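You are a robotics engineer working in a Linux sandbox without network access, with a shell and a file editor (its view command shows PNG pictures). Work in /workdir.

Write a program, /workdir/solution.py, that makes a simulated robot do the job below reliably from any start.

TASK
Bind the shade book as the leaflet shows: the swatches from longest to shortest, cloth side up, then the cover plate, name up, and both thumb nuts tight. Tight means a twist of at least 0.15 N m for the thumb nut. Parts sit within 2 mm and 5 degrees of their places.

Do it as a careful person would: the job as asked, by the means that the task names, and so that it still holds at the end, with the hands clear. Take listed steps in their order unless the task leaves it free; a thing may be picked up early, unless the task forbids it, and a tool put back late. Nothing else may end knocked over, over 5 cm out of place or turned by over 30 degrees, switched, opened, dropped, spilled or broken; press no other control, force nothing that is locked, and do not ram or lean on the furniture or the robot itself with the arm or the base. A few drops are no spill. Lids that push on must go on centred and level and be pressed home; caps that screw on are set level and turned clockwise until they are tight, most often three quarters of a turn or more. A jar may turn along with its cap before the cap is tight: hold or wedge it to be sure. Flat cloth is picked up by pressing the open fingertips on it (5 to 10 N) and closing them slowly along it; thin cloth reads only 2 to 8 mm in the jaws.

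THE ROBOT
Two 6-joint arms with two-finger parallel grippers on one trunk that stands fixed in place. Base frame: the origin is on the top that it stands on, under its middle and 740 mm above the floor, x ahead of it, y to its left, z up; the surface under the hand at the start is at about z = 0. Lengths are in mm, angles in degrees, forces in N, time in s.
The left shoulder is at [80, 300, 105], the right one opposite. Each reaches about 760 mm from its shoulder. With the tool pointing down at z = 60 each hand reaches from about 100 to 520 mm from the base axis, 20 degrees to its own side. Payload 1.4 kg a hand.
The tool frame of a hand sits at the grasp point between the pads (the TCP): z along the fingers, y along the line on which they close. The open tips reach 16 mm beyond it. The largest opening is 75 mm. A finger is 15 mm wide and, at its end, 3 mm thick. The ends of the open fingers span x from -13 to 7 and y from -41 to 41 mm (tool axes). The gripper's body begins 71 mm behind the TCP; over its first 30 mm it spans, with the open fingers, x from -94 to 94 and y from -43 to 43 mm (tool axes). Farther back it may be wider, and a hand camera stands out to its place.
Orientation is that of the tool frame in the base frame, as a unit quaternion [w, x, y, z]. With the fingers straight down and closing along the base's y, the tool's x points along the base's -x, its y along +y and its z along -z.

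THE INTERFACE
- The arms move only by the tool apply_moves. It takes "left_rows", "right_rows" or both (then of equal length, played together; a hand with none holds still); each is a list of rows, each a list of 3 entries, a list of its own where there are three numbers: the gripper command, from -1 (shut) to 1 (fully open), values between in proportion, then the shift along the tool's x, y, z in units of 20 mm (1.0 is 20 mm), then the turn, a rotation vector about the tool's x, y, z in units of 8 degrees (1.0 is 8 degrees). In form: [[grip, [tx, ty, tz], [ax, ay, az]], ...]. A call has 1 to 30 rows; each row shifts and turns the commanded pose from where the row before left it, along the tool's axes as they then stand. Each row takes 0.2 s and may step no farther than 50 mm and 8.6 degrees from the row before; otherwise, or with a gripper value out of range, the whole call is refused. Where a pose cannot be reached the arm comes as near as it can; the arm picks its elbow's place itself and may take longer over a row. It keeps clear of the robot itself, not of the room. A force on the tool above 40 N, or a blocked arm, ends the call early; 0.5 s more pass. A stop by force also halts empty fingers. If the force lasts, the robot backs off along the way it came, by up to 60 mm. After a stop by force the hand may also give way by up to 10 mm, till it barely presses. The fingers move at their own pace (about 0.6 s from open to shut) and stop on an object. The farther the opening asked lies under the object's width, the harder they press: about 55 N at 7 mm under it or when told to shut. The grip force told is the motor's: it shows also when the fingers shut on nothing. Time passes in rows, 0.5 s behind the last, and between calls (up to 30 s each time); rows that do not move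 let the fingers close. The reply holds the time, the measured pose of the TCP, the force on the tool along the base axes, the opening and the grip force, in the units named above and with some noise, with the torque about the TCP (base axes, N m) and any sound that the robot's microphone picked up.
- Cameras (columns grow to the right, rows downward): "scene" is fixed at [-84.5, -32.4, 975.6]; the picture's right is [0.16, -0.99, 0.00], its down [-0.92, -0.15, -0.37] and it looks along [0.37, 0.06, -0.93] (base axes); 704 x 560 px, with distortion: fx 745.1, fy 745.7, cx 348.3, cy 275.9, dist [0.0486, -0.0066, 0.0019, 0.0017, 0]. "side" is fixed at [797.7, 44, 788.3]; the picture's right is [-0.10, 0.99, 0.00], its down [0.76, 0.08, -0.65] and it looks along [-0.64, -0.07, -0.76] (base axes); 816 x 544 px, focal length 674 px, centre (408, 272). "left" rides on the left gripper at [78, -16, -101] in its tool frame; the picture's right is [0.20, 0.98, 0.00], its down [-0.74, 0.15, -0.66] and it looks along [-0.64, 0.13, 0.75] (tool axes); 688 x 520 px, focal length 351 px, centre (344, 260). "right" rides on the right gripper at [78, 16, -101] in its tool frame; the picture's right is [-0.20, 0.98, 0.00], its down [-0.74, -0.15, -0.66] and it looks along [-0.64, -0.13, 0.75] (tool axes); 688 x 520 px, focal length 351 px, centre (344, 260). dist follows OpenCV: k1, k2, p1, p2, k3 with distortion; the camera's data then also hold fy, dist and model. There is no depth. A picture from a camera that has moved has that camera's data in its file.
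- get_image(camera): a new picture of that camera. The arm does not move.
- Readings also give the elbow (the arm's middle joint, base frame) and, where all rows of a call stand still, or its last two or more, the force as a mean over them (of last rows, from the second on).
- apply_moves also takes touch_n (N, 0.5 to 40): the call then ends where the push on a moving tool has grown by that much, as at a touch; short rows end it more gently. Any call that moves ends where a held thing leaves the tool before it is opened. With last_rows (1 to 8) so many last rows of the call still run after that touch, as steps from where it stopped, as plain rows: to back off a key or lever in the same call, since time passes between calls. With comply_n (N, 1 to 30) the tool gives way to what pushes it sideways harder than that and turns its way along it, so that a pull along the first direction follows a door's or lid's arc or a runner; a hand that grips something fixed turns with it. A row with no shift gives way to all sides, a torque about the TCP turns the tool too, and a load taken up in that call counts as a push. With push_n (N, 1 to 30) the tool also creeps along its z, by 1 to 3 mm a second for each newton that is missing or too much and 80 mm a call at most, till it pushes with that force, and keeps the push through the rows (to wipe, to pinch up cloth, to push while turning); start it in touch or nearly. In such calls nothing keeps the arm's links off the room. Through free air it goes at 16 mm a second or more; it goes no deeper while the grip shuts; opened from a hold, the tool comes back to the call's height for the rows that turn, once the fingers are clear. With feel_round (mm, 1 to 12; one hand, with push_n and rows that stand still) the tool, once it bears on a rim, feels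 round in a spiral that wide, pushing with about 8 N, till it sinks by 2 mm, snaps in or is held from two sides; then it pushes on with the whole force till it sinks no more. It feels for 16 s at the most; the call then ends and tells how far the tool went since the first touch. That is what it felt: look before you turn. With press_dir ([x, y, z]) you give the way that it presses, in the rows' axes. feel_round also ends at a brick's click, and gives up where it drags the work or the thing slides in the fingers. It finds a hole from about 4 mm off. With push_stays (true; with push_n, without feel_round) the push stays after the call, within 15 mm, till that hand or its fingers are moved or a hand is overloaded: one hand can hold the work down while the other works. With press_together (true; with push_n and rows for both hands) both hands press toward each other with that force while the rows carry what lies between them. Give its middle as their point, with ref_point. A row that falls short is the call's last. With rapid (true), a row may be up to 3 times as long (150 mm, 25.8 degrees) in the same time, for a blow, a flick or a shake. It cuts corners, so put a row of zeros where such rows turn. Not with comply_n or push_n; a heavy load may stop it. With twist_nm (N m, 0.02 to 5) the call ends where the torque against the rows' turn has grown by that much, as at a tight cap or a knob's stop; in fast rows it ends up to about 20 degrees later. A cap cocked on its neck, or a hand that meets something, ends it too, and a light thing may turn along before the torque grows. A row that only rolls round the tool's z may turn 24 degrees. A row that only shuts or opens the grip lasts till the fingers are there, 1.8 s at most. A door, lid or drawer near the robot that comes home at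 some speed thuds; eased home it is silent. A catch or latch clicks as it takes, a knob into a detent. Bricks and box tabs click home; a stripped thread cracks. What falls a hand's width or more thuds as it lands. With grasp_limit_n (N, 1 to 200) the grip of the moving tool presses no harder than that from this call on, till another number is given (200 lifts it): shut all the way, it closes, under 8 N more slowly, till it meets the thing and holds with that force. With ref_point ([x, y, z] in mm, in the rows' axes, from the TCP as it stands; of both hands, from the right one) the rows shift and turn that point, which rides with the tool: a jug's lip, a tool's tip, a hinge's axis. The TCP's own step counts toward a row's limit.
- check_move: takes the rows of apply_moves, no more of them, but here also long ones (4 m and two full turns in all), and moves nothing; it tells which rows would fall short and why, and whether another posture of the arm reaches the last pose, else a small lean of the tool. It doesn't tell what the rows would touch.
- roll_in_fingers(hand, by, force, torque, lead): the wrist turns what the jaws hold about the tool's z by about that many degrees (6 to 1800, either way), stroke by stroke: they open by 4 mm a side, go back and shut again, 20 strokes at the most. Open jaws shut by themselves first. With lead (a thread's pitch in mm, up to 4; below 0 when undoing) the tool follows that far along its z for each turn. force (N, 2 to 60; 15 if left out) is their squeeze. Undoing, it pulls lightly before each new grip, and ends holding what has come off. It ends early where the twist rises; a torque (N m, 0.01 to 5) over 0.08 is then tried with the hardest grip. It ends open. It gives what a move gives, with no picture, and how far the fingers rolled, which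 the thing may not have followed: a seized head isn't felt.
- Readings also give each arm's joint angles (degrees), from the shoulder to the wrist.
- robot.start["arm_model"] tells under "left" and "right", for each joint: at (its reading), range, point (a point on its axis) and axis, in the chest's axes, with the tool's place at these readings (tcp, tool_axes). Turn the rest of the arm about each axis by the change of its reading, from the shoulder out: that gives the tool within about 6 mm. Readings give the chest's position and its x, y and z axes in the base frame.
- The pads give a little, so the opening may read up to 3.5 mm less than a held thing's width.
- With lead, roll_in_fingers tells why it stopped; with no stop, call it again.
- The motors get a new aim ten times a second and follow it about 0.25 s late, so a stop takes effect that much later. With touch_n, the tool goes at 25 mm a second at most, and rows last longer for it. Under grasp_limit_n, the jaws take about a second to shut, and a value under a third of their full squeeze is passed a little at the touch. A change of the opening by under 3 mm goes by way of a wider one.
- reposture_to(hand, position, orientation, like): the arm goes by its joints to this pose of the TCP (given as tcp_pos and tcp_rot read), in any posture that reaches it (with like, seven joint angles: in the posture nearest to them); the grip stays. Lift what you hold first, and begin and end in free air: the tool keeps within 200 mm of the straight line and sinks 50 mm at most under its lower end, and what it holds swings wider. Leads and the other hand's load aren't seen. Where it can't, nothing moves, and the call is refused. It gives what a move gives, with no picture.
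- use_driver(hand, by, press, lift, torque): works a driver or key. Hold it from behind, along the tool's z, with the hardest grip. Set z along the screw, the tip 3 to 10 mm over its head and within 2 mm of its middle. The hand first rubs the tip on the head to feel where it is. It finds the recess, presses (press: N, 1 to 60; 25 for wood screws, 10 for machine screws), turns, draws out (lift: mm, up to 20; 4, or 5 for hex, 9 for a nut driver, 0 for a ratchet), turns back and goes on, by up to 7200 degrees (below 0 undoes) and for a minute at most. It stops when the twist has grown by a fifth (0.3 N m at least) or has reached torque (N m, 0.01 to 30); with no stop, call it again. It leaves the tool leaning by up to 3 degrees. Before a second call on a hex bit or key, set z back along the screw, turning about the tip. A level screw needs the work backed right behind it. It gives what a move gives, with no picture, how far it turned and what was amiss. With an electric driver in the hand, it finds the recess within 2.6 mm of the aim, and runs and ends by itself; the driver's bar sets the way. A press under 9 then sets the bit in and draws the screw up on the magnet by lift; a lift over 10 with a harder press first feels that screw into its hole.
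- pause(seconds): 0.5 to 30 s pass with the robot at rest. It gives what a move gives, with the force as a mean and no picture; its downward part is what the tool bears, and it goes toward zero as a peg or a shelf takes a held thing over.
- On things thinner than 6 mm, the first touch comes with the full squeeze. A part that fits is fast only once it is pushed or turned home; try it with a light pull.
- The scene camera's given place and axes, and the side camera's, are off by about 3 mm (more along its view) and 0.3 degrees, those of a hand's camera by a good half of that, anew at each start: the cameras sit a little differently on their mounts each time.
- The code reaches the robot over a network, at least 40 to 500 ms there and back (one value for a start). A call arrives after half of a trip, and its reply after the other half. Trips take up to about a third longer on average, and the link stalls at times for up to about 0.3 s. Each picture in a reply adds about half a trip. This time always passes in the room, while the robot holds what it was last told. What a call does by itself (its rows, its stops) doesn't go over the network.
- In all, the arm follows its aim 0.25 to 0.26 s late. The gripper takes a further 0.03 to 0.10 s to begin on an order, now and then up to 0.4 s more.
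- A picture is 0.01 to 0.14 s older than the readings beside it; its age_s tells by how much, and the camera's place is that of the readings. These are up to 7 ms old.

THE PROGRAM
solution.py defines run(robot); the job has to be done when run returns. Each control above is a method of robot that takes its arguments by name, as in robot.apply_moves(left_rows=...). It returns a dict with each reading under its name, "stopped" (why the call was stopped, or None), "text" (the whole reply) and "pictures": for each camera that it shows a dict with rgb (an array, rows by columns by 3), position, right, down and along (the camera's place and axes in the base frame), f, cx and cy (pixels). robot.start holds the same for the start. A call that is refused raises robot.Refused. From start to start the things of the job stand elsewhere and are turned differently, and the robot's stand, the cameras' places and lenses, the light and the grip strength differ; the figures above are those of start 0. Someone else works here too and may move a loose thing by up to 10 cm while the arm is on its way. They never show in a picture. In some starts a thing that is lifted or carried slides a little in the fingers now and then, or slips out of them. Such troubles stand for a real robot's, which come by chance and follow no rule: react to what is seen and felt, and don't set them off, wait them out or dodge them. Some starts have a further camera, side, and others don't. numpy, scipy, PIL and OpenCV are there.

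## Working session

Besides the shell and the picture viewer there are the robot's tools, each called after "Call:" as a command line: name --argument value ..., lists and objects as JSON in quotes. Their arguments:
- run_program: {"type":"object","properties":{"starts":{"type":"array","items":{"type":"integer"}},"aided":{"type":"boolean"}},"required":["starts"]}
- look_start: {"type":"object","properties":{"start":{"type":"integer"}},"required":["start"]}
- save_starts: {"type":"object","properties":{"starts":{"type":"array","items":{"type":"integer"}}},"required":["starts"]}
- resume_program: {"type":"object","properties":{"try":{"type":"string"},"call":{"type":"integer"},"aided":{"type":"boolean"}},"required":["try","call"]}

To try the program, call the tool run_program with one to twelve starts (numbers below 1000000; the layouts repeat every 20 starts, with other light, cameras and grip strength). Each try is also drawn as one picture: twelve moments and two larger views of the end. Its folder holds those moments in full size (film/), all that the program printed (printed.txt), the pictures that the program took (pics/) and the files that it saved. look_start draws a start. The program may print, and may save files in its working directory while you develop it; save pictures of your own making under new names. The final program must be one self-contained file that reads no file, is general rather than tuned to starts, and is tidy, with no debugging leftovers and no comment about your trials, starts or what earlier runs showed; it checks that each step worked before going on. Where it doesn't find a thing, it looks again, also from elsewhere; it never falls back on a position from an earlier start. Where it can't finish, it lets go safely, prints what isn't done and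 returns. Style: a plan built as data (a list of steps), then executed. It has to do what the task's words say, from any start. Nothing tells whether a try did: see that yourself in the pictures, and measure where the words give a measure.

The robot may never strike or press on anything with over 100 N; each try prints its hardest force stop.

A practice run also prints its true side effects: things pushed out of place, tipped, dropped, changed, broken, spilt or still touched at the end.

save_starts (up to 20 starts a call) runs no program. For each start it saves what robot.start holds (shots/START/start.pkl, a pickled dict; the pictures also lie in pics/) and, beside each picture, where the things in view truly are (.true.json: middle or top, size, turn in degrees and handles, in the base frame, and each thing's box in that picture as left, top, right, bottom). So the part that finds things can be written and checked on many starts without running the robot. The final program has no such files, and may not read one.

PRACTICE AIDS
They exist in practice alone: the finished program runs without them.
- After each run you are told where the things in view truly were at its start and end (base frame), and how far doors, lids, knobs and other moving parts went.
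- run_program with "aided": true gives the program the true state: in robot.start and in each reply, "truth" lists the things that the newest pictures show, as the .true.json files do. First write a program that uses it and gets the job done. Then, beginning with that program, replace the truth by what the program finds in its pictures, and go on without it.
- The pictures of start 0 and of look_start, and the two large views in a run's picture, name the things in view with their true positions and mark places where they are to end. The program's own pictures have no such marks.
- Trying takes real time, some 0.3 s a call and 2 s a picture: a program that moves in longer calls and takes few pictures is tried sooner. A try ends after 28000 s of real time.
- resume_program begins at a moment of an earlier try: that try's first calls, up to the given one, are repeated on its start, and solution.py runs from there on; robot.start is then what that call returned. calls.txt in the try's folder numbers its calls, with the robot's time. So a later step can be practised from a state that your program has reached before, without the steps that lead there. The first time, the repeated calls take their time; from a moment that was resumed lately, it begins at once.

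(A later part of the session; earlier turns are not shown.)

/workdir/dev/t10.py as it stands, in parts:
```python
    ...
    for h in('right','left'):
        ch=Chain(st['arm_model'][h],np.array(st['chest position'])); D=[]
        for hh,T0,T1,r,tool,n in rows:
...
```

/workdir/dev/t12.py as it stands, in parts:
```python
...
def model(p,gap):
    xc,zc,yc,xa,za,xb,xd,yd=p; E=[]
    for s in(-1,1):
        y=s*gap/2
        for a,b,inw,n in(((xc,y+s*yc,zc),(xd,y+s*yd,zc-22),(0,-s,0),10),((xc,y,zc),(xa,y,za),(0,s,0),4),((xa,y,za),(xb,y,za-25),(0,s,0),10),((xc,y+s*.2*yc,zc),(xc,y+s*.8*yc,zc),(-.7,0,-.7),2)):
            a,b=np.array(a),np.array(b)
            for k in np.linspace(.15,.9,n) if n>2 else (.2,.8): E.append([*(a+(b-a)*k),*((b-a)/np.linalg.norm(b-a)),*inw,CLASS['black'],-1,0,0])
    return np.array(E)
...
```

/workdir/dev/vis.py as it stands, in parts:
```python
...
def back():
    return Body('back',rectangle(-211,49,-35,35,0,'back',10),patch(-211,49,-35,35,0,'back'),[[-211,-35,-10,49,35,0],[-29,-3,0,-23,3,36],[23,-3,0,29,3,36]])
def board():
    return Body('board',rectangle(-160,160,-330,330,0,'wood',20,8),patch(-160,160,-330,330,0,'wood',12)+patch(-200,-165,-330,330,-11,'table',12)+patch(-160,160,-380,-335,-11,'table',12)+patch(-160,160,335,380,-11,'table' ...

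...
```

View /workdir/pics/v.png

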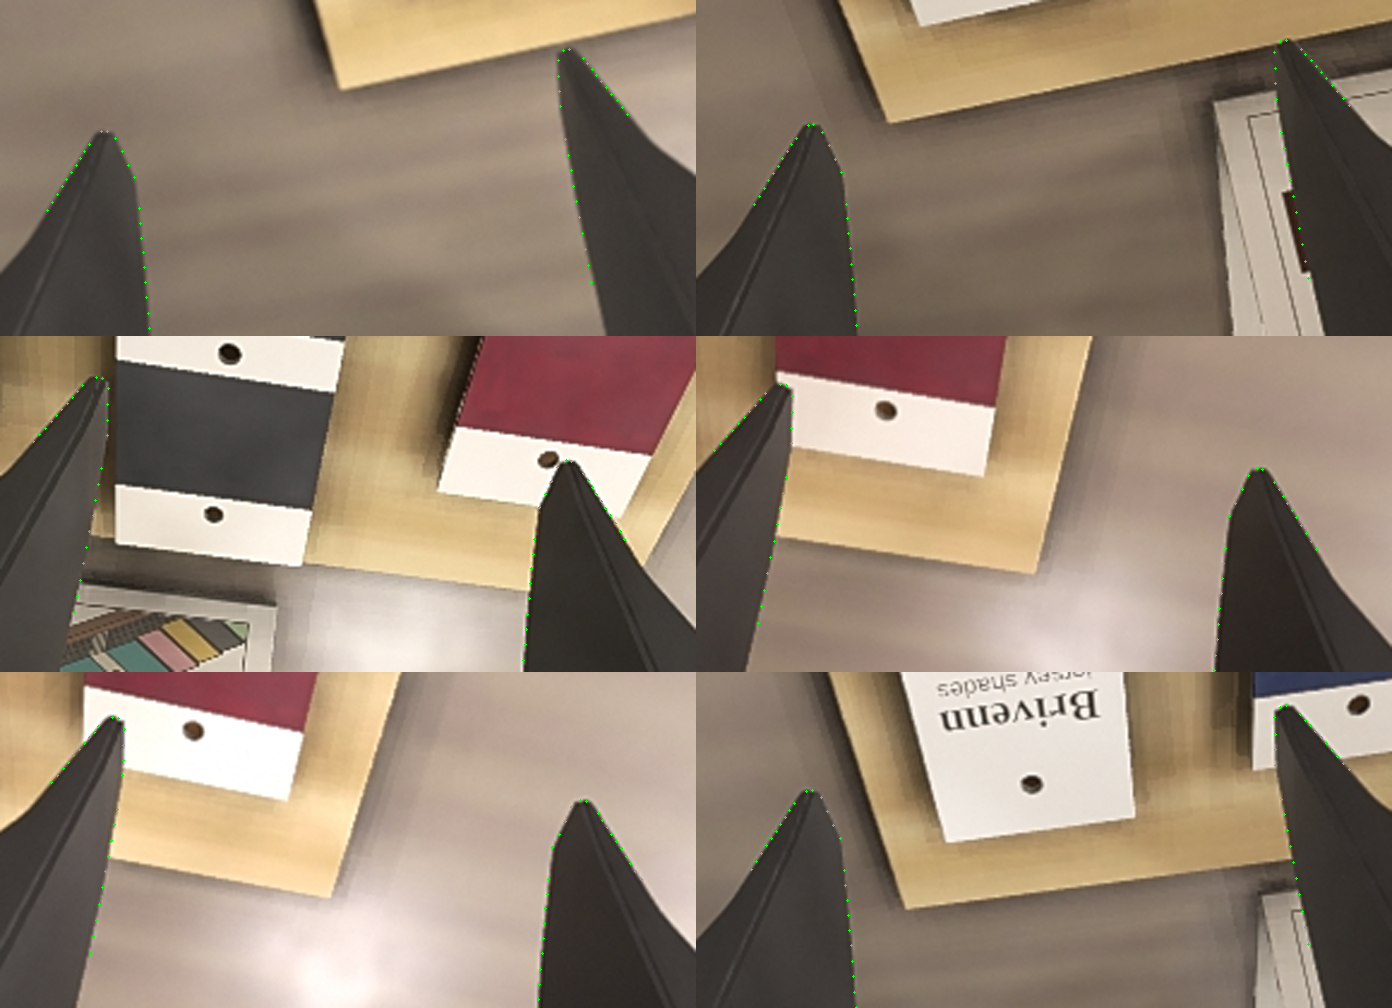

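```bash
mkdir -p /workdir/src && cd /workdir/src; cat > p1_geometry.py <<'E'
"""Binds the shade book: seven swatches and the cover go on the two posts, then both nuts are screwed tight.

The parts are known by their shapes and colours. The scene camera finds them; the hand cameras, fitted to the
parts' edges, tell where the hands truly are. Lengths are in mm, angles in degrees unless they are joint vectors.
"""
import cv2
import numpy as np
from scipy.spatial.transform import Rotation

# The plates in binding order, with their lengths. A plate's frame lies on its top face, midway between
# the holes, with x toward the head end; the back's frame lies likewise between the posts.
LENGTH = {'blue': 238, 'red': 216, 'green': 194, 'black': 172, 'yellow': 150, 'pink': 128, 'teal': 106, 'cover': 84}
THICKNESS = {name: 4.0 if name == 'cover' else 3.0 for name in LENGTH}
HEAD, HALF_WIDTH, HOLE_X, HOLE_RADIUS = 42.0, 28.0, 26.0, 2.85
BOARD_TOP, BACK_TOP, RISER_TOP = 11.0, 21.0, 20.0
POST_HEIGHT, POST_RADIUS = 36.0, 2.5
BACK_ON_BOARD = 74.0
NUT_RADIUS, NUT_HEIGHT, NUT_HEAD, COLLAR_RADIUS = 12.5, 14.0, 10.0, 7.0
UP = np.array([0.0, 0.0, 1.0])


class Trouble(Exception):
    """A step did not work out; it may be tried again."""


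def rot(v):
    return cv2.Rodrigues(np.asarray(v, float))[0]


def rotvec(R):
    return Rotation.from_matrix(R).as_rotvec()


def unit(v):
    return np.asarray(v, float) / (np.linalg.norm(v) + 1e-12)


def angle(a, b):
    return float(np.degrees(np.arccos(np.clip(unit(a) @ unit(b), -1, 1))))


def pose(R=np.eye(3), t=(0, 0, 0)):
    T = np.eye(4)
    T[:3, :3], T[:3, 3] = R, t
    return T


def inv(T):
    return pose(T[:3, :3].T, -T[:3, :3].T @ T[:3, 3])


def carry(T, X):
    return np.asarray(X, float) @ T[:3, :3].T + T[:3, 3]


def level(x, y, z, yaw=0.0):
    return pose(rot(UP * np.radians(yaw)), (x, y, z))


def raised(T, dz):
    return pose(t=UP * dz) @ T


def moved(T, step, pivot):
    """T shifted by step[:3] and turned by the rotation vector step[3:] about the pivot."""
    R = rot(step[3:])
    return pose(R, pivot + step[:3] - R @ pivot) @ T


def yaw_of(T):
    return float(np.degrees(np.arctan2(T[1, 0], T[0, 0])))


def tilt_of(T):
    return angle(T[:3, 2], UP)


def hand_axes(heading, lean):
    """Fingers down with the camera behind them; lean swings the fingertips forward about the closing line."""
    return rot(UP * np.radians(heading)) @ rot([0, -np.radians(lean), 0]) @ np.diag([-1.0, 1.0, -1.0])


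class Chain:
    """An arm's kinematics, from the model that the robot gives."""
    JOINTS = [0, 1, 3, 4, 5, 6]

    def __init__(self, model, chest):
        self.at = np.radians(model['at'])[self.JOINTS]
        self.limits = np.radians(model['range'])[self.JOINTS] + np.radians([3, -3])
        self.limits[2, 0] = np.radians(30)
        self.points = np.array(model['point'])[self.JOINTS] + chest
        self.axes = np.array([unit(a) for a in np.array(model['axis'])[self.JOINTS]])
        self.tool = pose(Rotation.from_matrix(np.array(model['tool_axes']).T).as_matrix(), np.add(model['tcp'], chest))
        self.foot = self.points[0, :2]

    def forward(self, q):
        """The tool's pose, its Jacobian and the joints' places."""
        R, t, axes, points = np.eye(3), np.zeros(3), np.empty((6, 3)), np.empty((6, 3))
        for i in range(6):
            axes[i], points[i] = R @ self.axes[i], R @ self.points[i] + t
            R = R @ rot(self.axes[i] * (q[i] - self.at[i]))
            t = points[i] - R @ self.points[i]
        T = pose(R, t) @ self.tool
        return T, np.vstack([np.cross(axes, T[:3, 3] - points).T, axes.T]), points

    def solve(self, T, near=None):
        """The joint angles for a tool pose, or None where it is out of reach."""
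        if near is None:
            wrist = carry(T, [-45, 0, -165])[:2] - self.foot
            bearing = np.arctan2(wrist[1], wrist[0])
            roll = (np.arctan2(-T[0, 1], T[1, 1]) - bearing + np.pi) % (2 * np.pi) - np.pi
            near = np.array([bearing * self.axes[0, 2], 0.2, 1.7, 1.0, np.pi / 2, roll * np.sign(self.axes[5, 2])])
        q, weight = np.clip(near, *self.limits.T), np.array([1, 1, 1, 200, 200, 200.0])
        for _ in range(25):
            now, J, _ = self.forward(q)
            error = np.r_[T[:3, 3] - now[:3, 3], rotvec(T[:3, :3] @ now[:3, :3].T)] * weight
            if np.linalg.norm(error) < 0.03:
                return q
            J = J * weight[:, None]
            step = np.linalg.solve(J.T @ J + 16 * np.eye(6), J.T @ error)
            q = np.clip(q + step * min(1, 0.5 / np.abs(step).max()), *self.limits.T)
        return None
E
cat > p2_vision.py <<'E'


# ---------------------------------------------------------------- seeing

# Each surface's log(R/G), log(B/G) and log brightness, and how far these spread.
COLOURS = {
    'blue': ((-0.10, 0.31, 4.28), (0.10, 0.11, 0.35)), 'red': ((0.66, 0.10, 4.45), (0.14, 0.10, 0.35)),
    'green': ((-0.19, -0.31, 5.05), (0.09, 0.11, 0.35)), 'black': ((0.01, 0.0, 4.25), (0.07, 0.07, 0.35)),
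    'yellow': ((0.24, -0.78, 4.85), (0.09, 0.17, 0.35)), 'pink': ((0.39, 0.11, 5.05), (0.11, 0.08, 0.35)),
    'teal': ((-0.63, 0.02, 4.60), (0.16, 0.09, 0.35)), 'white': ((0.04, -0.05, 5.42), (0.06, 0.07, 0.22)),
    'back': ((0.44, -0.27, 4.50), (0.13, 0.12, 0.40)), 'wood': ((0.16, -0.34, 5.00), (0.07, 0.12, 0.45)),
    'table': ((0.10, -0.11, 4.80), (0.06, 0.07, 0.40)), 'brass': ((0.25, -0.90, 4.80), (0.13, 0.25, 0.50)),
    'finger': ((0.04, -0.02, 4.10), (0.09, 0.08, 0.40))}
CLASS = {None: -1, **{name: i for i, name in enumerate(COLOURS)}}
MEAN, SPREAD = (np.array([c[i] for c in COLOURS.values()], np.float32) for i in (0, 1))


def feature(rgb):
    f = np.log(rgb.astype(np.float32) + 12)
    return np.stack([f[..., 0] - f[..., 1], f[..., 2] - f[..., 1], f.mean(-1)], -1)


def likeness(features, k):
    return 1 / (1 + ((((features - MEAN[k]) / SPREAD[k]) ** 2).sum(-1) / 6) ** 2)


class View:
    """A picture with its camera; `free` marks the pixels that the robot itself does not cover."""

    def __init__(self, picture):
        self.rgb = np.asarray(picture['rgb']).astype(np.float32)
        axes = np.array([picture['right'], picture['down'], picture['along']], float).T
        self.T = pose(Rotation.from_matrix(axes).as_matrix(), picture['position'])
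        self.f = np.array([picture['f'], picture.get('fy', picture['f'])], float)
        self.c = np.array([picture['cx'], picture['cy']], float) - 0.5
        self.dist = np.array(picture.get('dist', np.zeros(5)), float)
        self.free = np.ones(self.rgb.shape[:2], np.uint8)
        self.pivot = self.eye

    @property
    def eye(self):
        return self.T[:3, 3].copy()

    def pixels(self, Y):
        z = np.maximum(Y[..., 2], 1.0)
        x, y = Y[..., 0] / z, Y[..., 1] / z
        if self.dist.any():
            k1, k2, p1, p2, k3 = self.dist
            r = np.minimum(x * x + y * y, 2)
            g = 1 + r * (k1 + r * (k2 + r * k3))
            x, y = x * g + 2 * p1 * x * y + p2 * (r + 2 * x * x), y * g + p1 * (r + 2 * y * y) + 2 * p2 * x * y
        return np.clip(np.stack([x, y], -1) * self.f + self.c, -2e4, 2e4)

    def project(self, X):
        return self.pixels(carry(inv(self.T), X))

    def shows(self, X):
        Y = carry(inv(self.T), X)
        u, (h, w) = self.pixels(Y), self.free.shape
        within = (Y[..., 2] > 25) & (u > 3).all(-1) & (u < [w - 4, h - 4]).all(-1)
        return within & (self.free[np.clip(u[..., 1], 0, h - 1).astype(int), np.clip(u[..., 0], 0, w - 1).astype(int)] > 0)

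    def sample(self, u):
        u = u.astype(np.float32)
        return cv2.remap(self.rgb, u[..., 0], u[..., 1], cv2.INTER_LINEAR, borderMode=cv2.BORDER_REPLICATE)

    def cover(self, X):
        cv2.fillConvexPoly(self.free, cv2.convexHull(np.round(self.project(X)).astype(np.int32)), 0)

    def cover_gripper(self, tool, gap):
        finger = np.array([(8, -1.2, 16.5), (8, 4.2, 16.5), (-7, -1.2, 17), (-7, 4.2, 17), (-62, -1.2, -52),
                           (8, 8, -8), (8, 36, -52), (8, -1.2, -62), (8, 36, -62), (-62, 30, -62)])
        for side in (-1, 1):
            self.cover(carry(tool, (finger + [0, gap / 2, 0]) * [1, side, 1]))
        self.free[int(self.project(carry(tool, [6, 0, -56]))[1]):] = 0


# An edge point is a row: place, direction, way to the inside, inside colour, outside colour, and whether
# it counts only as an outline (where the face below it is turned away from the camera).
def line(a, b, inward, inside, outside=None, step=4.0, outline=False):
    a, b = np.array(a, float), np.array(b, float)
    length = np.linalg.norm(b - a)
    n = max(2, int((length - 2) / step))
    return [[*(a + unit(b - a) * (1 + (i + 0.5) * (length - 2) / n)), *unit(b - a), *inward,
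             CLASS[inside], CLASS[outside], outline] for i in range(n)]


def ring(centre, radius, count, colour, hole=False):
    sign = 1 if hole else -1
    return [[centre[0] + radius * c, centre[1] + radius * s, centre[2], -s, c, 0, sign * c, sign * s, 0, CLASS[colour], -1, 0]
            for c, s in ((np.cos(a), np.sin(a)) for a in np.arange(count) * 2 * np.pi / count)]


def rectangle(x0, x1, y0, y1, colour, step):
    corners = [(x0, y0, 0), (x1, y0, 0), (x1, y1, 0), (x0, y1, 0)]
    return [row for a, b in zip(corners, corners[1:] + corners[:1])
            for row in line(a, b, np.cross(UP, unit(np.subtract(b, a))), colour, None, step, True)]


def patch(x0, x1, y0, y1, z, colour, step=8.0):
    xs, ys = (np.linspace(a, b, 2 * max(1, round((b - a) / step)) + 1)[1::2] for a, b in ((x0, x1), (y0, y1)))
    return [[x, y, z, CLASS[colour]] for x in xs for y in ys]


class Body:
    """A rigid thing: its edge points, coloured surface points, enclosing boxes and pose."""

    def __init__(self, name, edges, patches=(), boxes=()):
        self.name, self.T = name, np.eye(4)
        self.edges = np.array(edges, float).reshape(-1, 12)
        self.patches = np.array(patches, float).reshape(-1, 4)
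        self.boxes = np.array(boxes, float).reshape(-1, 6)

    @property
    def pivot(self):
        return self.T[:3, 3].copy()

    def edges_from(self, eye):
        E = self.edges
        return E[(E[:, 11] == 0) | (((eye - E[:, :3]) * E[:, 6:9]).sum(1) > 0)]


class Plate(Body):
    def __init__(self, name):
        self.thickness, self.tail = THICKNESS[name], HEAD - LENGTH[name]
        w = HALF_WIDTH
        bands = [(self.tail, HEAD, 'white')] if name == 'cover' else [
            (self.tail, -34, name), (-34, -20, 'white'), (-20, 20, name), (20, HEAD, 'white')]
        edges, patches = [], []
        for i, (a, b, colour) in enumerate(bands):
            patches += patch(a, b, -w, w, 0, colour)
            for side in (-1, 1):
                edges += line((a, side * w, 0), (b, side * w, 0), (0, -side, 0), colour, outline=colour == 'white')
            edges += line((a, -w, 0), (a, w, 0), (1, 0, 0), colour, bands[i - 1][2] if i else None, outline=name == 'cover')
        edges += line((HEAD, -w, 0), (HEAD, w, 0), (-1, 0, 0), 'white', outline=True)
        for x in (-HOLE_X, HOLE_X):
            edges += ring((x, 0, 0), HOLE_RADIUS, 12, 'white', hole=True)
        super().__init__(name, edges, patches, [[self.tail, -w, -self.thickness, HEAD, w, 0]])


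class Back(Body):
    def __init__(self):
        super().__init__('back', rectangle(-209, 51, -34.7, 34.7, 'back', 4), patch(-209, 51, -35, 35, 0, 'back'),
                         [[-209, -35, -10, 51, 35, 0]])


class Posts(Body):
    """The bright threaded ends of both posts, in the back's frame."""

    def __init__(self):
        super().__init__('posts', [], [], [[x - 2.5, -2.5, 0, x + 2.5, 2.5, POST_HEIGHT] for x in (-HOLE_X, HOLE_X)])

    def edges_from(self, eye):
        rows = []
        for x in (-HOLE_X, HOLE_X):
            centre = np.array([x, 0, POST_HEIGHT - 2.5])
            sight = unit(centre - eye)
            across = unit(np.cross(sight, UP))
            for side in (-1, 1):
                for dz in np.arange(-7.5, -2, 0.75):
                    rows.append([*(centre + dz * UP + side * 2.43 * across), *UP, *(-side * across), CLASS['brass'], -1, 0])
            for a in np.linspace(-0.7, 0.7, 9):
                out = np.cross(across, sight) * np.cos(a) + across * np.sin(a)
                rows.append([*(centre + 2.9 * out), *np.cross(out, sight), *-out, CLASS['brass'], -1, 0])
        return np.array(rows)


class Board(Body):
    def __init__(self):
        around = [(-200, -165, -330, 330), (-160, 160, -380, -335), (-160, 160, 335, 380)]
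        super().__init__('board', rectangle(-159.8, 159.8, -329.8, 329.8, 'wood', 8),
                         patch(-160, 160, -330, 330, 0, 'wood', 12)
                         + [p for area in around for p in patch(*area, -BOARD_TOP, 'table', 12)])


class Fingertips(Body):
    """The outlines of both fingertips, in the tool's frame."""

    def __init__(self, gap):
        edges = []
        for s in (-1, 1):
            y = s * gap / 2
            for a, b, inward in (((5.5, y + s * 2.7, 14.7), (5.9, y + s * 6.4, -7.3), (0, -s, 0)),
                                 ((5.5, y, 14.7), (-6.3, y, 14.8), (0, s, 0)),
                                 ((-6.3, y, 14.8), (-26.3, y, -10.2), (0, s, 0)),
                                 ((5.5, y, 14.7), (5.5, y + s * 2.7, 14.7), (-0.7, 0, -0.7))):
                edges += line(a, b, inward, 'finger', step=2)
        super().__init__('fingertips', edges)


def hidden(X, eye, bodies, own, margin=0.0):
    """Which of the points lie behind another body."""
    out, grow = np.zeros(len(X), bool), np.array([margin, margin, 0])
    for body in bodies:
        if body is own or not len(body.boxes):
            continue
        start = carry(inv(body.T), X)
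        ray = carry(inv(body.T), eye) - start
        ray[np.abs(ray) < 1e-6] = 1e-6
        for box in body.boxes:
            a, b = (box[:3] - grow - start) / ray, (box[3:] + grow - start) / ray
            out |= np.maximum(np.minimum(a, b).max(1), 4e-3) < np.minimum(np.maximum(a, b).min(1), 1)
    return out


def visible_edges(view, body, bodies):
    E = body.edges_from(carry(inv(body.T), view.eye))
    E = E[view.shows(carry(body.T, E[:, :3]))]
    return E[~hidden(carry(body.T, E[:, :3]), view.eye, bodies, body, 1.5)]


def find_edges(view, body, E, reach):
    """Searches across each edge point for the edge in the picture; gives its place, its normal and a weight."""
    u, ahead, inner = (view.project(carry(body.T, E[:, :3] + d)) for d in (0, E[:, 3:6], E[:, 6:9]))
    along = (ahead - u) / (np.linalg.norm(ahead - u, axis=1)[:, None] + 1e-9)
    normal = along[:, ::-1] * [-1, 1]
    normal *= -np.sign(((inner - u) * normal).sum(1))[:, None]
    s = np.arange(-reach - 3, reach + 3.01, 0.5)
    probe = u[:, None] + s[None, :, None] * normal[:, None]
    profile = sum(view.sample(probe + k * along[:, None]) for k in (-1, 0, 1)) / 3
    features, inside, outside = feature(profile), E[:, 9:10].astype(int), E[:, 10:11].astype(int)
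    slope, s = np.linalg.norm(profile[:, 7:-5] - profile[:, 5:-7], axis=2), s[6:-6]
    beyond = features[:, 11:-1]
    match = likeness(features[:, 1:-11], inside) * np.where(
        outside < 0, 1 - 0.7 * likeness(beyond, inside), likeness(beyond, outside))
    match[:, 1:-1] *= (slope[:, 1:-1] >= slope[:, :-2]) & (slope[:, 1:-1] > slope[:, 2:])
    match[:, [0, -1]] = 0
    k = np.clip((np.sqrt(slope) * match * (1 - 0.4 * (s / reach) ** 2)).argmax(1), 1, len(s) - 2)
    i = np.arange(len(E))
    a, b, c = slope[i, k - 1], slope[i, k], slope[i, k + 1]
    offset = s[k] + 0.25 * np.clip((a - c) / np.minimum(a - 2 * b + c, -1e-3), -1, 1)
    return u + offset[:, None] * normal, normal, np.clip((b - 5) / 20, 0, 1) * np.clip(match[i, k] * 2.5 - 0.25, 0, 1)


def fit(view, bodies, used, loose, reaches):
    """Moves the things in `loose` (the view, bodies) until the used bodies' edges lie on the picture's.

    `loose` maps each thing to how far it may be off: x, y, z, then three turns. Bodies that share one
    pose array move as one. Gives, for each used body, its number of points that fit and that were sought.
    """
    things = list(loose)
    starts, pivots = [t.T.copy() for t in things], [t.pivot.copy() for t in things]
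    prior = 1 / np.concatenate([np.r_[loose[t][:3], np.radians(loose[t][3:])] for t in things]) ** 2
    state, found = np.zeros(len(prior)), []

    def misfit(X, U, N):
        return ((view.project(X) - U) * N).sum(1)

    for reach in reaches:
        found = [(b, E, *find_edges(view, b, E, reach)) for b in used for E in [visible_edges(view, b, bodies)] if len(E)]
        if not found:
            break
        rows, residuals = [], []
        for body, E, U, N, W in found:
            X = carry(body.T, E[:, :3])
            r = misfit(X, U, N)
            g = np.stack([(misfit(X + 0.05 * e, U, N) - r) / 0.05 for e in np.eye(3)], 1)
            rows.append(np.hstack([np.c_[g, np.cross(X - p, g)] * (-1 if t is view else t.T is body.T)
                                   for t, p in zip(things, pivots)]))
            residuals.append(r)
        J, r, W = np.vstack(rows), np.concatenate(residuals), np.concatenate([f[4] for f in found])
        step = np.zeros(len(prior))
        for scale in np.geomspace(reach / 2, max(0.5, reach / 8), 8):
            w = W / (1 + ((r + J @ step) / scale) ** 2) ** 2 / max(1, 1.5 * scale) ** 2
            step = -np.linalg.solve(J.T @ (J * w[:, None]) + np.diag(prior), J.T @ (w * r) + prior * state)
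        state += step
        for i, thing in enumerate(things):
            thing.T[:] = moved(starts[i], state[6 * i:6 * i + 6], pivots[i])
    counts = {body: (0, 0) for body in used}
    for body, E, U, N, W in found:
        counts[body] = int(((np.abs(misfit(carry(body.T, E[:, :3]), U, N)) < 1) & (W > 0.2)).sum()), len(E)
    return counts


def share(count):
    return count[0] / max(count[1], 12)


def aim_by_colour(view, bodies, span=7.0):
    """Turns the camera to where the bodies' colours agree best with the picture."""
    k = 4
    features = feature(cv2.resize(view.rgb, None, fx=1 / k, fy=1 / k, interpolation=cv2.INTER_AREA))
    h, w = features.shape[:2]
    free = cv2.resize(view.free, (w, h), interpolation=cv2.INTER_NEAREST)
    maps = np.stack([np.pad((cv2.GaussianBlur(likeness(features, c), (0, 0), 0.8) - 0.35) * free, 1) for c in range(len(MEAN))])
    points = np.vstack([np.c_[X, b.patches[:, 3]][~hidden(X, view.eye, bodies, b)]
                        for b in bodies for X in [carry(b.T, b.patches[:, :3])]])
    Y = carry(inv(view.T), points[:, :3])
    near = (Y[:, 2] > 30) & (np.abs(view.pixels(Y) - view.c) < view.c + 60).all(1)
    Y, colour = Y[near], points[near, 3].astype(int)
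    weight = np.clip((200 / Y[:, 2]) ** 2, 0.1, 2) * np.where(colour == CLASS['wood'], 0.7, 1)
    grid = np.radians(np.linspace(-span, span, 19)) * view.f[0] / k
    du, dv = (a.ravel() for a in np.meshgrid(grid, grid))
    best, change = -np.inf, None
    for rise in (0, -8, 8):
        for roll in np.radians(np.linspace(-span, span, 7) * 0.8):
            shift, R = rise * view.T[2, :3], rot(UP * roll)
            u = view.pixels((Y - shift) @ R) / k + 1
            score = maps[colour, np.clip(u[:, 1] + dv[:, None], 0, h + 1).astype(int),
                         np.clip(u[:, 0] + du[:, None], 0, w + 1).astype(int)] @ weight
            i = score.argmax()
            if score[i] > best:
                best, change = score[i], pose(R @ rot(np.array([dv[i], -du[i], 0]) * k / view.f[0]), shift)
    view.T[:] = view.T @ change


def ground_plan(view, area, z, cell, bodies=()):
    """The picture laid on the level plane z: the points, their colours, and which of them are in sight."""
    x, y = np.meshgrid(np.arange(area[0], area[1], cell), np.arange(area[2], area[3], cell), indexing='ij')
    X = np.stack([x, y, np.full(x.shape, float(z))], -1)
    seen = view.shows(X) & ~hidden(X.reshape(-1, 3), view.eye, bodies, None, 2.0).reshape(x.shape)
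    return X, feature(view.sample(view.project(X))), seen


def candidates(view, body, area, z, yaws, bodies=(), count=3, cell=3.0):
    """The level poses, best first, at which a flat body's pattern of colours shows in the picture."""
    X, features, seen = ground_plan(view, area, z, cell, bodies)
    colours = body.patches[:, 3].astype(int)
    main = np.bincount(colours).argmax()
    x0, y0, _, x1, y1, _ = body.boxes[0]
    rim = np.array(rectangle(x0 - 7, x1 + 7, y0 - 7, y1 + 7, None, 8))[:, :2]
    middle = np.array([(x0 + x1) / 2, 0])
    maps = {c: cv2.GaussianBlur((likeness(features, c) - 0.4) * seen, (0, 0), 0.7) for c in set(colours)}
    half, found = int((x1 - x0) / 2 / cell) + 9, []
    for yaw in yaws:
        R = rot(UP * np.radians(yaw))[:2, :2]
        score = 0
        for c, plane in maps.items():
            kernel = np.zeros((2 * half + 1, 2 * half + 1), np.float32)
            for points, weight in ((body.patches[colours == c, :2], 1.0 if c == main else 2.0), (rim, -1.0 * (c == main))):
                cells = np.round((points - middle) @ R.T / cell).astype(int) + half
                np.add.at(kernel, (cells[:, 0], cells[:, 1]), weight)
            score = score + cv2.filter2D(plane, -1, kernel, borderType=cv2.BORDER_CONSTANT)
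        for _ in range(2):
            i, j = np.unravel_index(score.argmax(), score.shape)
            found.append((score[i, j], X[i, j, :2], yaw))
            score[max(0, i - 12):i + 13, max(0, j - 12):j + 13] = -np.inf
    kept = []
    for score, centre, yaw in sorted(found, key=lambda f: -f[0]):
        if score > 0 and all(np.linalg.norm(centre - c) > 30 or abs((yaw - y + 180) % 360 - 180) > 30 for c, y in kept):
            kept.append((centre, yaw))
    return [level(*centre, z, yaw) @ pose(t=(-middle[0], 0, 0)) for centre, yaw in kept[:count]]
E
cat > p3_arm.py <<'E'


# ---------------------------------------------------------------- moving

FRICTION = np.radians([0.45, 1.4, 0.9, 0.95, 0.9, 0.75])  # how far each joint trails its command
OPEN = 75.0


class Arm:
    """One arm, commanded joint by joint. Poses are true ones; the readings' error is learnt from pictures."""

    def __init__(self, robot, side, start):
        self.robot, self.side, self.reply = robot, side, start
        self.sign = 1 if side == 'left' else -1
        self.chain = Chain(start['arm_model'][side], np.array(start['chest position']))
        self.command, self.opening = self.joints(), self.gap()
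        self.shift, self.turn = np.zeros(3), np.eye(3)
        self.mount, self.mount_known = np.zeros(3), False
        self.kick = np.radians([0.8, 2.0, 1.3, 1.0, 1.0, 0.9])
        self.load, self.hold = None, np.eye(4)
        self.parked = False

    def joints(self):
        return np.radians(self.reply[self.side + '_joint angles'])[Chain.JOINTS]

    def gap(self):
        return float(self.reply[self.side + '_finger_gap'])

    def reading(self):
        w, x, y, z = self.reply[self.side + '_tcp_rot']
        return pose(Rotation.from_quat([x, y, z, w]).as_matrix(), self.reply[self.side + '_tcp_pos'])

    def tool(self):
        T = self.reading()
        return pose(self.turn @ T[:3, :3], T[:3, 3] + self.shift)

    def learn(self, tool):
        T = self.reading()
        self.shift, self.turn = tool[:3, 3] - T[:3, 3], tool[:3, :3] @ T[:3, :3].T

    def solve(self, T, near=None):
        return self.chain.solve(pose(self.turn.T @ T[:3, :3], T[:3, 3] - self.shift), near)

    def joints_for(self, T, near=None):
        q = self.solve(T, near)
        if q is None:
            raise Trouble(f'the {self.side} hand cannot reach {np.round(T[:3, 3])}')
        return q

    def play(self, path, **options):
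        """Commands the joint vectors one after the other, a row each unless the step is too long."""
        rows, now = [], self.chain.forward(self.command)[0]
        grip = float(np.clip(self.opening / OPEN * 2 - 1, -1, 1))
        for q in path:
            goal = self.chain.forward(q)[0]
            shift, turn = goal[:3, 3] - now[:3, 3], rotvec(now[:3, :3].T @ goal[:3, :3])
            n = int(max(np.linalg.norm(shift) / 45, np.degrees(np.linalg.norm(turn)) / 8.3)) + 1
            for i in range(n):
                axes = now[:3, :3] @ rot(turn * i / n)
                rows.append([grip, (axes.T @ shift / n / 20).tolist(), (np.degrees(turn) / n / 8).tolist()])
            now = goal
        self.parked = False
        for i in range(0, len(rows), 30):
            self.reply = self.robot.apply_moves(**{self.side + '_rows': rows[i:i + 30]}, **options)
            if self.reply['stopped']:
                self.command = self.joints()
                raise Trouble(f'the {self.side} arm was stopped: {self.reply["stopped"]}')
        self.command = path[-1].copy()

    def set_opening(self, opening, **options):
        self.opening = opening
        self.play([self.command] * 2, **options)

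    def straight(self, T, step, start=None):
        """The joint vectors along the straight line to T."""
        q = self.joints() if start is None else start
        A, B = self.chain.forward(q)[0], self.chain.forward(self.joints_for(T, q))[0]
        shift, turn = B[:3, 3] - A[:3, 3], rotvec(B[:3, :3] @ A[:3, :3].T)
        n, path = int(max(np.linalg.norm(shift) / step, np.degrees(np.linalg.norm(turn)) / 6)) + 1, []
        for k in np.arange(1, n + 1) / n:
            q = self.chain.solve(moved(A, np.r_[shift, turn] * k, A[:3, 3]), q)
            if q is None:
                raise Trouble(f'the {self.side} hand has no straight way to {np.round(T[:3, 3])}')
            path.append(q)
        return path

    def glide(self, T, step=8.0):
        """Moves in a straight line, each joint's command leading by its friction."""
        path = self.straight(T, step)
        lead = FRICTION * np.clip((path[-1] - self.joints()) / np.radians(0.6), -1, 1)
        self.play([q + lead for q in path] + [path[-1] + lead])

    def settle(self, T, way=None, step=20.0):
        """Moves to T and shakes the joints, ever less, into the middle of their friction bands."""
        way = way or self.straight(T, step)
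        q = way[-1]
        shake = [q + FRICTION * a for a in (-2.0, 1.8, -1.6, 1.4, -1.2, 1.0, -0.8, 0.6)]
        self.play(way + [np.clip(s, *(self.chain.limits + np.radians([-2, 2])).T) for s in shake] + [q])
        error = self.joints() - self.command
        self.command += error * (0.7 if np.abs(error).max() < np.radians(1) else 1.0)

    def way_to(self, T, height):
        """Up to the height, across by the joints without sinking, and down to T."""
        here = self.tool()
        way = self.straight(raised(here, max(0.0, height - here[2, 3])), 25)
        a, b = way[-1], self.joints_for(raised(T, max(0.0, height - T[2, 3])))
        A, B = (self.chain.forward(q)[0] for q in (a, b))
        n = int(max(np.linalg.norm(B[:3, 3] - A[:3, 3]) / 35, np.degrees(np.abs(b - a).max()) / 7)) + 2
        for k in (1 - np.cos(np.arange(1, n + 1) * np.pi / n)) / 2:
            q = a + (b - a) * k
            between = self.chain.forward(q)[0]
            lifted = self.chain.solve(raised(between, A[2, 3] + (B[2, 3] - A[2, 3]) * k - between[2, 3]), q)
            way.append(q if lifted is None else lifted)
        return way + self.straight(T, 20, b)

    def travel(self, T, height):
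        self.settle(T, self.way_to(T, height))

    def park(self, bearing=30.0, radius=300.0):
        spot = self.chain.foot + radius * np.array([np.cos(np.radians(bearing)), self.sign * np.sin(np.radians(bearing))])
        self.play(self.way_to(pose(hand_axes(self.sign * bearing, 10), (*spot, 140)), 105))
        self.parked = True

    def nudge(self, change):
        """Steps joints by a fraction of a degree with one short pulse, whose strength adapts."""
        before, active = self.joints(), np.abs(change) > np.radians(0.06)
        way = np.sign(change) * active
        self.play([before, before + way * (self.kick + 1.2 * np.abs(change)), before + change * active])
        gone = (self.joints() - before) * way
        self.kick += active * np.clip(0.6 * (np.abs(change) - gone), -np.radians(0.25), np.radians(0.15))
        self.kick += active * (gone < np.radians(0.05)) * np.radians(0.1)
        self.kick = np.clip(self.kick, 0.8 * FRICTION, 3.5 * FRICTION)

    def lower(self, depth):
        """Sinks by the shoulder alone, so that the other joints stay stuck where they are."""
        q = self.joints()
        change = -depth / self.chain.forward(q)[1][2, 1]
        n = int(abs(depth) / 3) + 1
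        shoulder = np.eye(6)[1]
        self.play([q + shoulder * (np.sign(change) * FRICTION[1] + change * k / n) for k in range(1, n + 1)])

    def lowered(self, depth):
        """The rigid motion that `lower` makes."""
        T, J, _ = self.chain.forward(self.joints())
        return moved(np.eye(4), J[:, 1] * -depth / J[2, 1], T[:3, 3])
E
cat > p4_job.py <<'E'


# ---------------------------------------------------------------- the job

TABLE = (40.0, 640.0, -560.0, 560.0)
RESTING = (1.0, 1.0, 0.15, 0.08, 0.08, 0.3)


class Job:
    def __init__(self, robot):
        self.robot = robot
        self.arms = [Arm(robot, side, robot.start) for side in ('right', 'left')]
        self.board, self.back, self.posts = Board(), Back(), Posts()
        self.posts.T = self.back.T
        self.plates = {name: Plate(name) for name in LENGTH}
        self.known, self.stack = [], []
        self.scene_fix = np.eye(4)

    # -- looking

    def scene(self, camera='scene'):
        view = View(self.robot.get_image(camera=camera)['pictures'][camera])
        view.T[:] = self.scene_fix @ view.T
        return view

    def survey(self):
        for arm in self.arms:
            arm.park()
        view = self.scene()
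        given = view.T.copy()
        best = 0.0
        for T in candidates(view, self.back, TABLE, BACK_TOP, range(-88, 90, 4)):
            self.board.T[:] = raised(T @ pose(t=(-BACK_ON_BOARD, 0, 0)), BOARD_TOP - BACK_TOP)
            count = fit(view, [], [self.board], {self.board: (8, 8, 6, 0.5, 0.5, 3)}, (12, 8, 5, 3))[self.board]
            if share(count) > best:
                best, found = share(count), self.board.T.copy()
        if best < 0.4:
            raise Trouble('the board is not in sight')
        self.board.T[:] = level(*found[:2, 3], BOARD_TOP, yaw_of(found))
        self.scene_fix = self.board.T @ inv(found)
        view.T[:] = self.scene_fix @ given
        self.back.T[:] = self.board.T @ pose(t=(BACK_ON_BOARD, 0, BACK_TOP - BOARD_TOP))
        self.known = [self.board, self.back, self.posts]
        for plate in self.plates.values():
            self.spot(view, plate, [RISER_TOP])

    def spot(self, view, plate, floors):
        others = [b for b in self.known if b is not plate]
        best, found = 0.0, None
        for floor in floors:
            for T in candidates(view, plate, TABLE, floor + plate.thickness, range(0, 360, 6), count=4):
                plate.T[:] = T
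                count = fit(view, others, [plate], {plate: (4, 4, 0.1, 0.05, 0.05, 4)}, (5, 3, 2))[plate]
                score = count[0] / len(plate.edges) + 0.02 * np.cos(np.radians(yaw_of(plate.T) - yaw_of(self.back.T)))
                if score > best:
                    best, found = score, plate.T.copy()
        self.known = others
        if best < 0.3:
            return False
        plate.T[:] = found
        self.known.append(plate)
        return True

    def calibrate(self, arm, view):
        """Finds where the hand's camera sits from where it shows the fingertips."""
        tips = Fingertips(arm.gap())
        best = 0.55
        for offset in [(0, 0, 0), (0, 2.5, 0), (0, -2.5, 0), (2, 0, 2), (-2, 0, -2)]:
            tips.T[:] = arm.reading() @ pose(t=offset)
            count = fit(view, [], [tips], {tips: (3, 3, 3, 0.01, 0.01, 0.01)}, (12, 8, 5, 3, 2))[tips]
            if share(count) > best:
                best, arm.mount, arm.mount_known = share(count), (inv(arm.reading()) @ tips.T)[:3, 3], share(count) > 0.8

    def look(self, arm, wide=False):
        """Takes a picture with the hand's camera and finds from it where the hand and its load truly are."""
        view = View(self.robot.get_image(camera=arm.side)['pictures'][arm.side])
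        if not arm.mount_known and arm.load is None:
            self.calibrate(arm, view)
        camera = inv(arm.reading() @ pose(t=arm.mount)) @ view.T
        view.T[:] = arm.tool() @ camera
        view.pivot = arm.tool()[:3, 3]
        view.cover_gripper(arm.tool(), arm.gap())
        scenery, load = [b for b in self.known if b is not arm.load], [arm.load] if arm.load else []
        if load:
            arm.load.T[:] = arm.tool() @ arm.hold
            view.held = fit(view, [], load, {arm.load: (3, 3, 3, 4, 4, 4)}, (16, 10, 5, 3, 2))[arm.load]
            arm.hold = inv(arm.tool()) @ arm.load.T
        guess, best, found = view.T.copy(), -1, None
        for search in (False, True)[:1 + wide]:
            view.T[:] = guess
            if search:
                aim_by_colour(view, scenery)
            spread = (6, 6, 6, 3, 3, 3) if wide else (2, 2, 2, 0.7, 0.7, 0.7)
            counts = fit(view, scenery + load, scenery, {view: spread}, (12, 8, 5, 3) if wide else (8, 5, 3))
            total = sum(c[0] for c in counts.values())
            if total > best:
                best, found, view.counts = total, view.T.copy(), counts
        view.T[:] = found
        arm.learn(view.T @ inv(camera))
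        if load:
            arm.load.T[:] = arm.tool() @ arm.hold
        return view

    # -- plates

    def seat(self, plate):
        """Where the plate belongs."""
        below = list(self.plates.values())[:list(self.plates).index(plate.name)]
        return raised(self.back.T, sum(p.thickness for p in below) + plate.thickness)

    def plate_grasp(self, plate):
        options = []
        for arm in self.arms:
            for lean in range(14, 37, 2):
                depth = 14.8 * np.cos(np.radians(lean)) + 5.5 * np.sin(np.radians(lean))
                hold = pose(hand_axes(0, lean), (-8, 0, depth - plate.thickness - 3.5))
                poses = [plate.T @ hold, raised(plate.T @ hold, 70), self.seat(plate) @ hold, raised(self.back.T @ hold, 70)]
                joints = [arm.solve(T) for T in poses]
                if all(q is not None and q[2] > np.radians(48) for q in joints):
                    options.append((lean - 0.05 * arm.sign * (plate.T[1, 3] - self.back.T[1, 3]), arm, hold))
                    break
        if not options:
            raise Trouble(f'no hand reaches both the {plate.name} plate and the posts')
        return min(options, key=lambda o: o[0])[1:]

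    def clear_for(self, arm):
        for other in self.arms:
            if other is not arm and not other.parked:
                other.park()

    def pick_plate(self, plate):
        arm, hold = self.plate_grasp(plate)
        self.clear_for(arm)
        arm.opening = OPEN
        arm.travel(raised(plate.T @ hold, 50), 95)
        for height in (22, None):
            view = self.look(arm, wide=True)
            count = fit(view, self.known, [plate], {plate: (3, 3, 2, 1, 1, 2)}, (8, 5, 3, 2))[plate]
            if share(count) < 0.5:
                raise Trouble(f'the {plate.name} plate is not where it was')
            if height:
                arm.settle(raised(plate.T @ hold, height))
        arm.glide(plate.T @ hold, 5)
        arm.set_opening(0)
        if not 50 < arm.gap() < 59:
            raise Trouble(f'the fingers missed the {plate.name} plate')
        arm.load, arm.hold = plate, inv(arm.tool()) @ plate.T
        self.look(arm)
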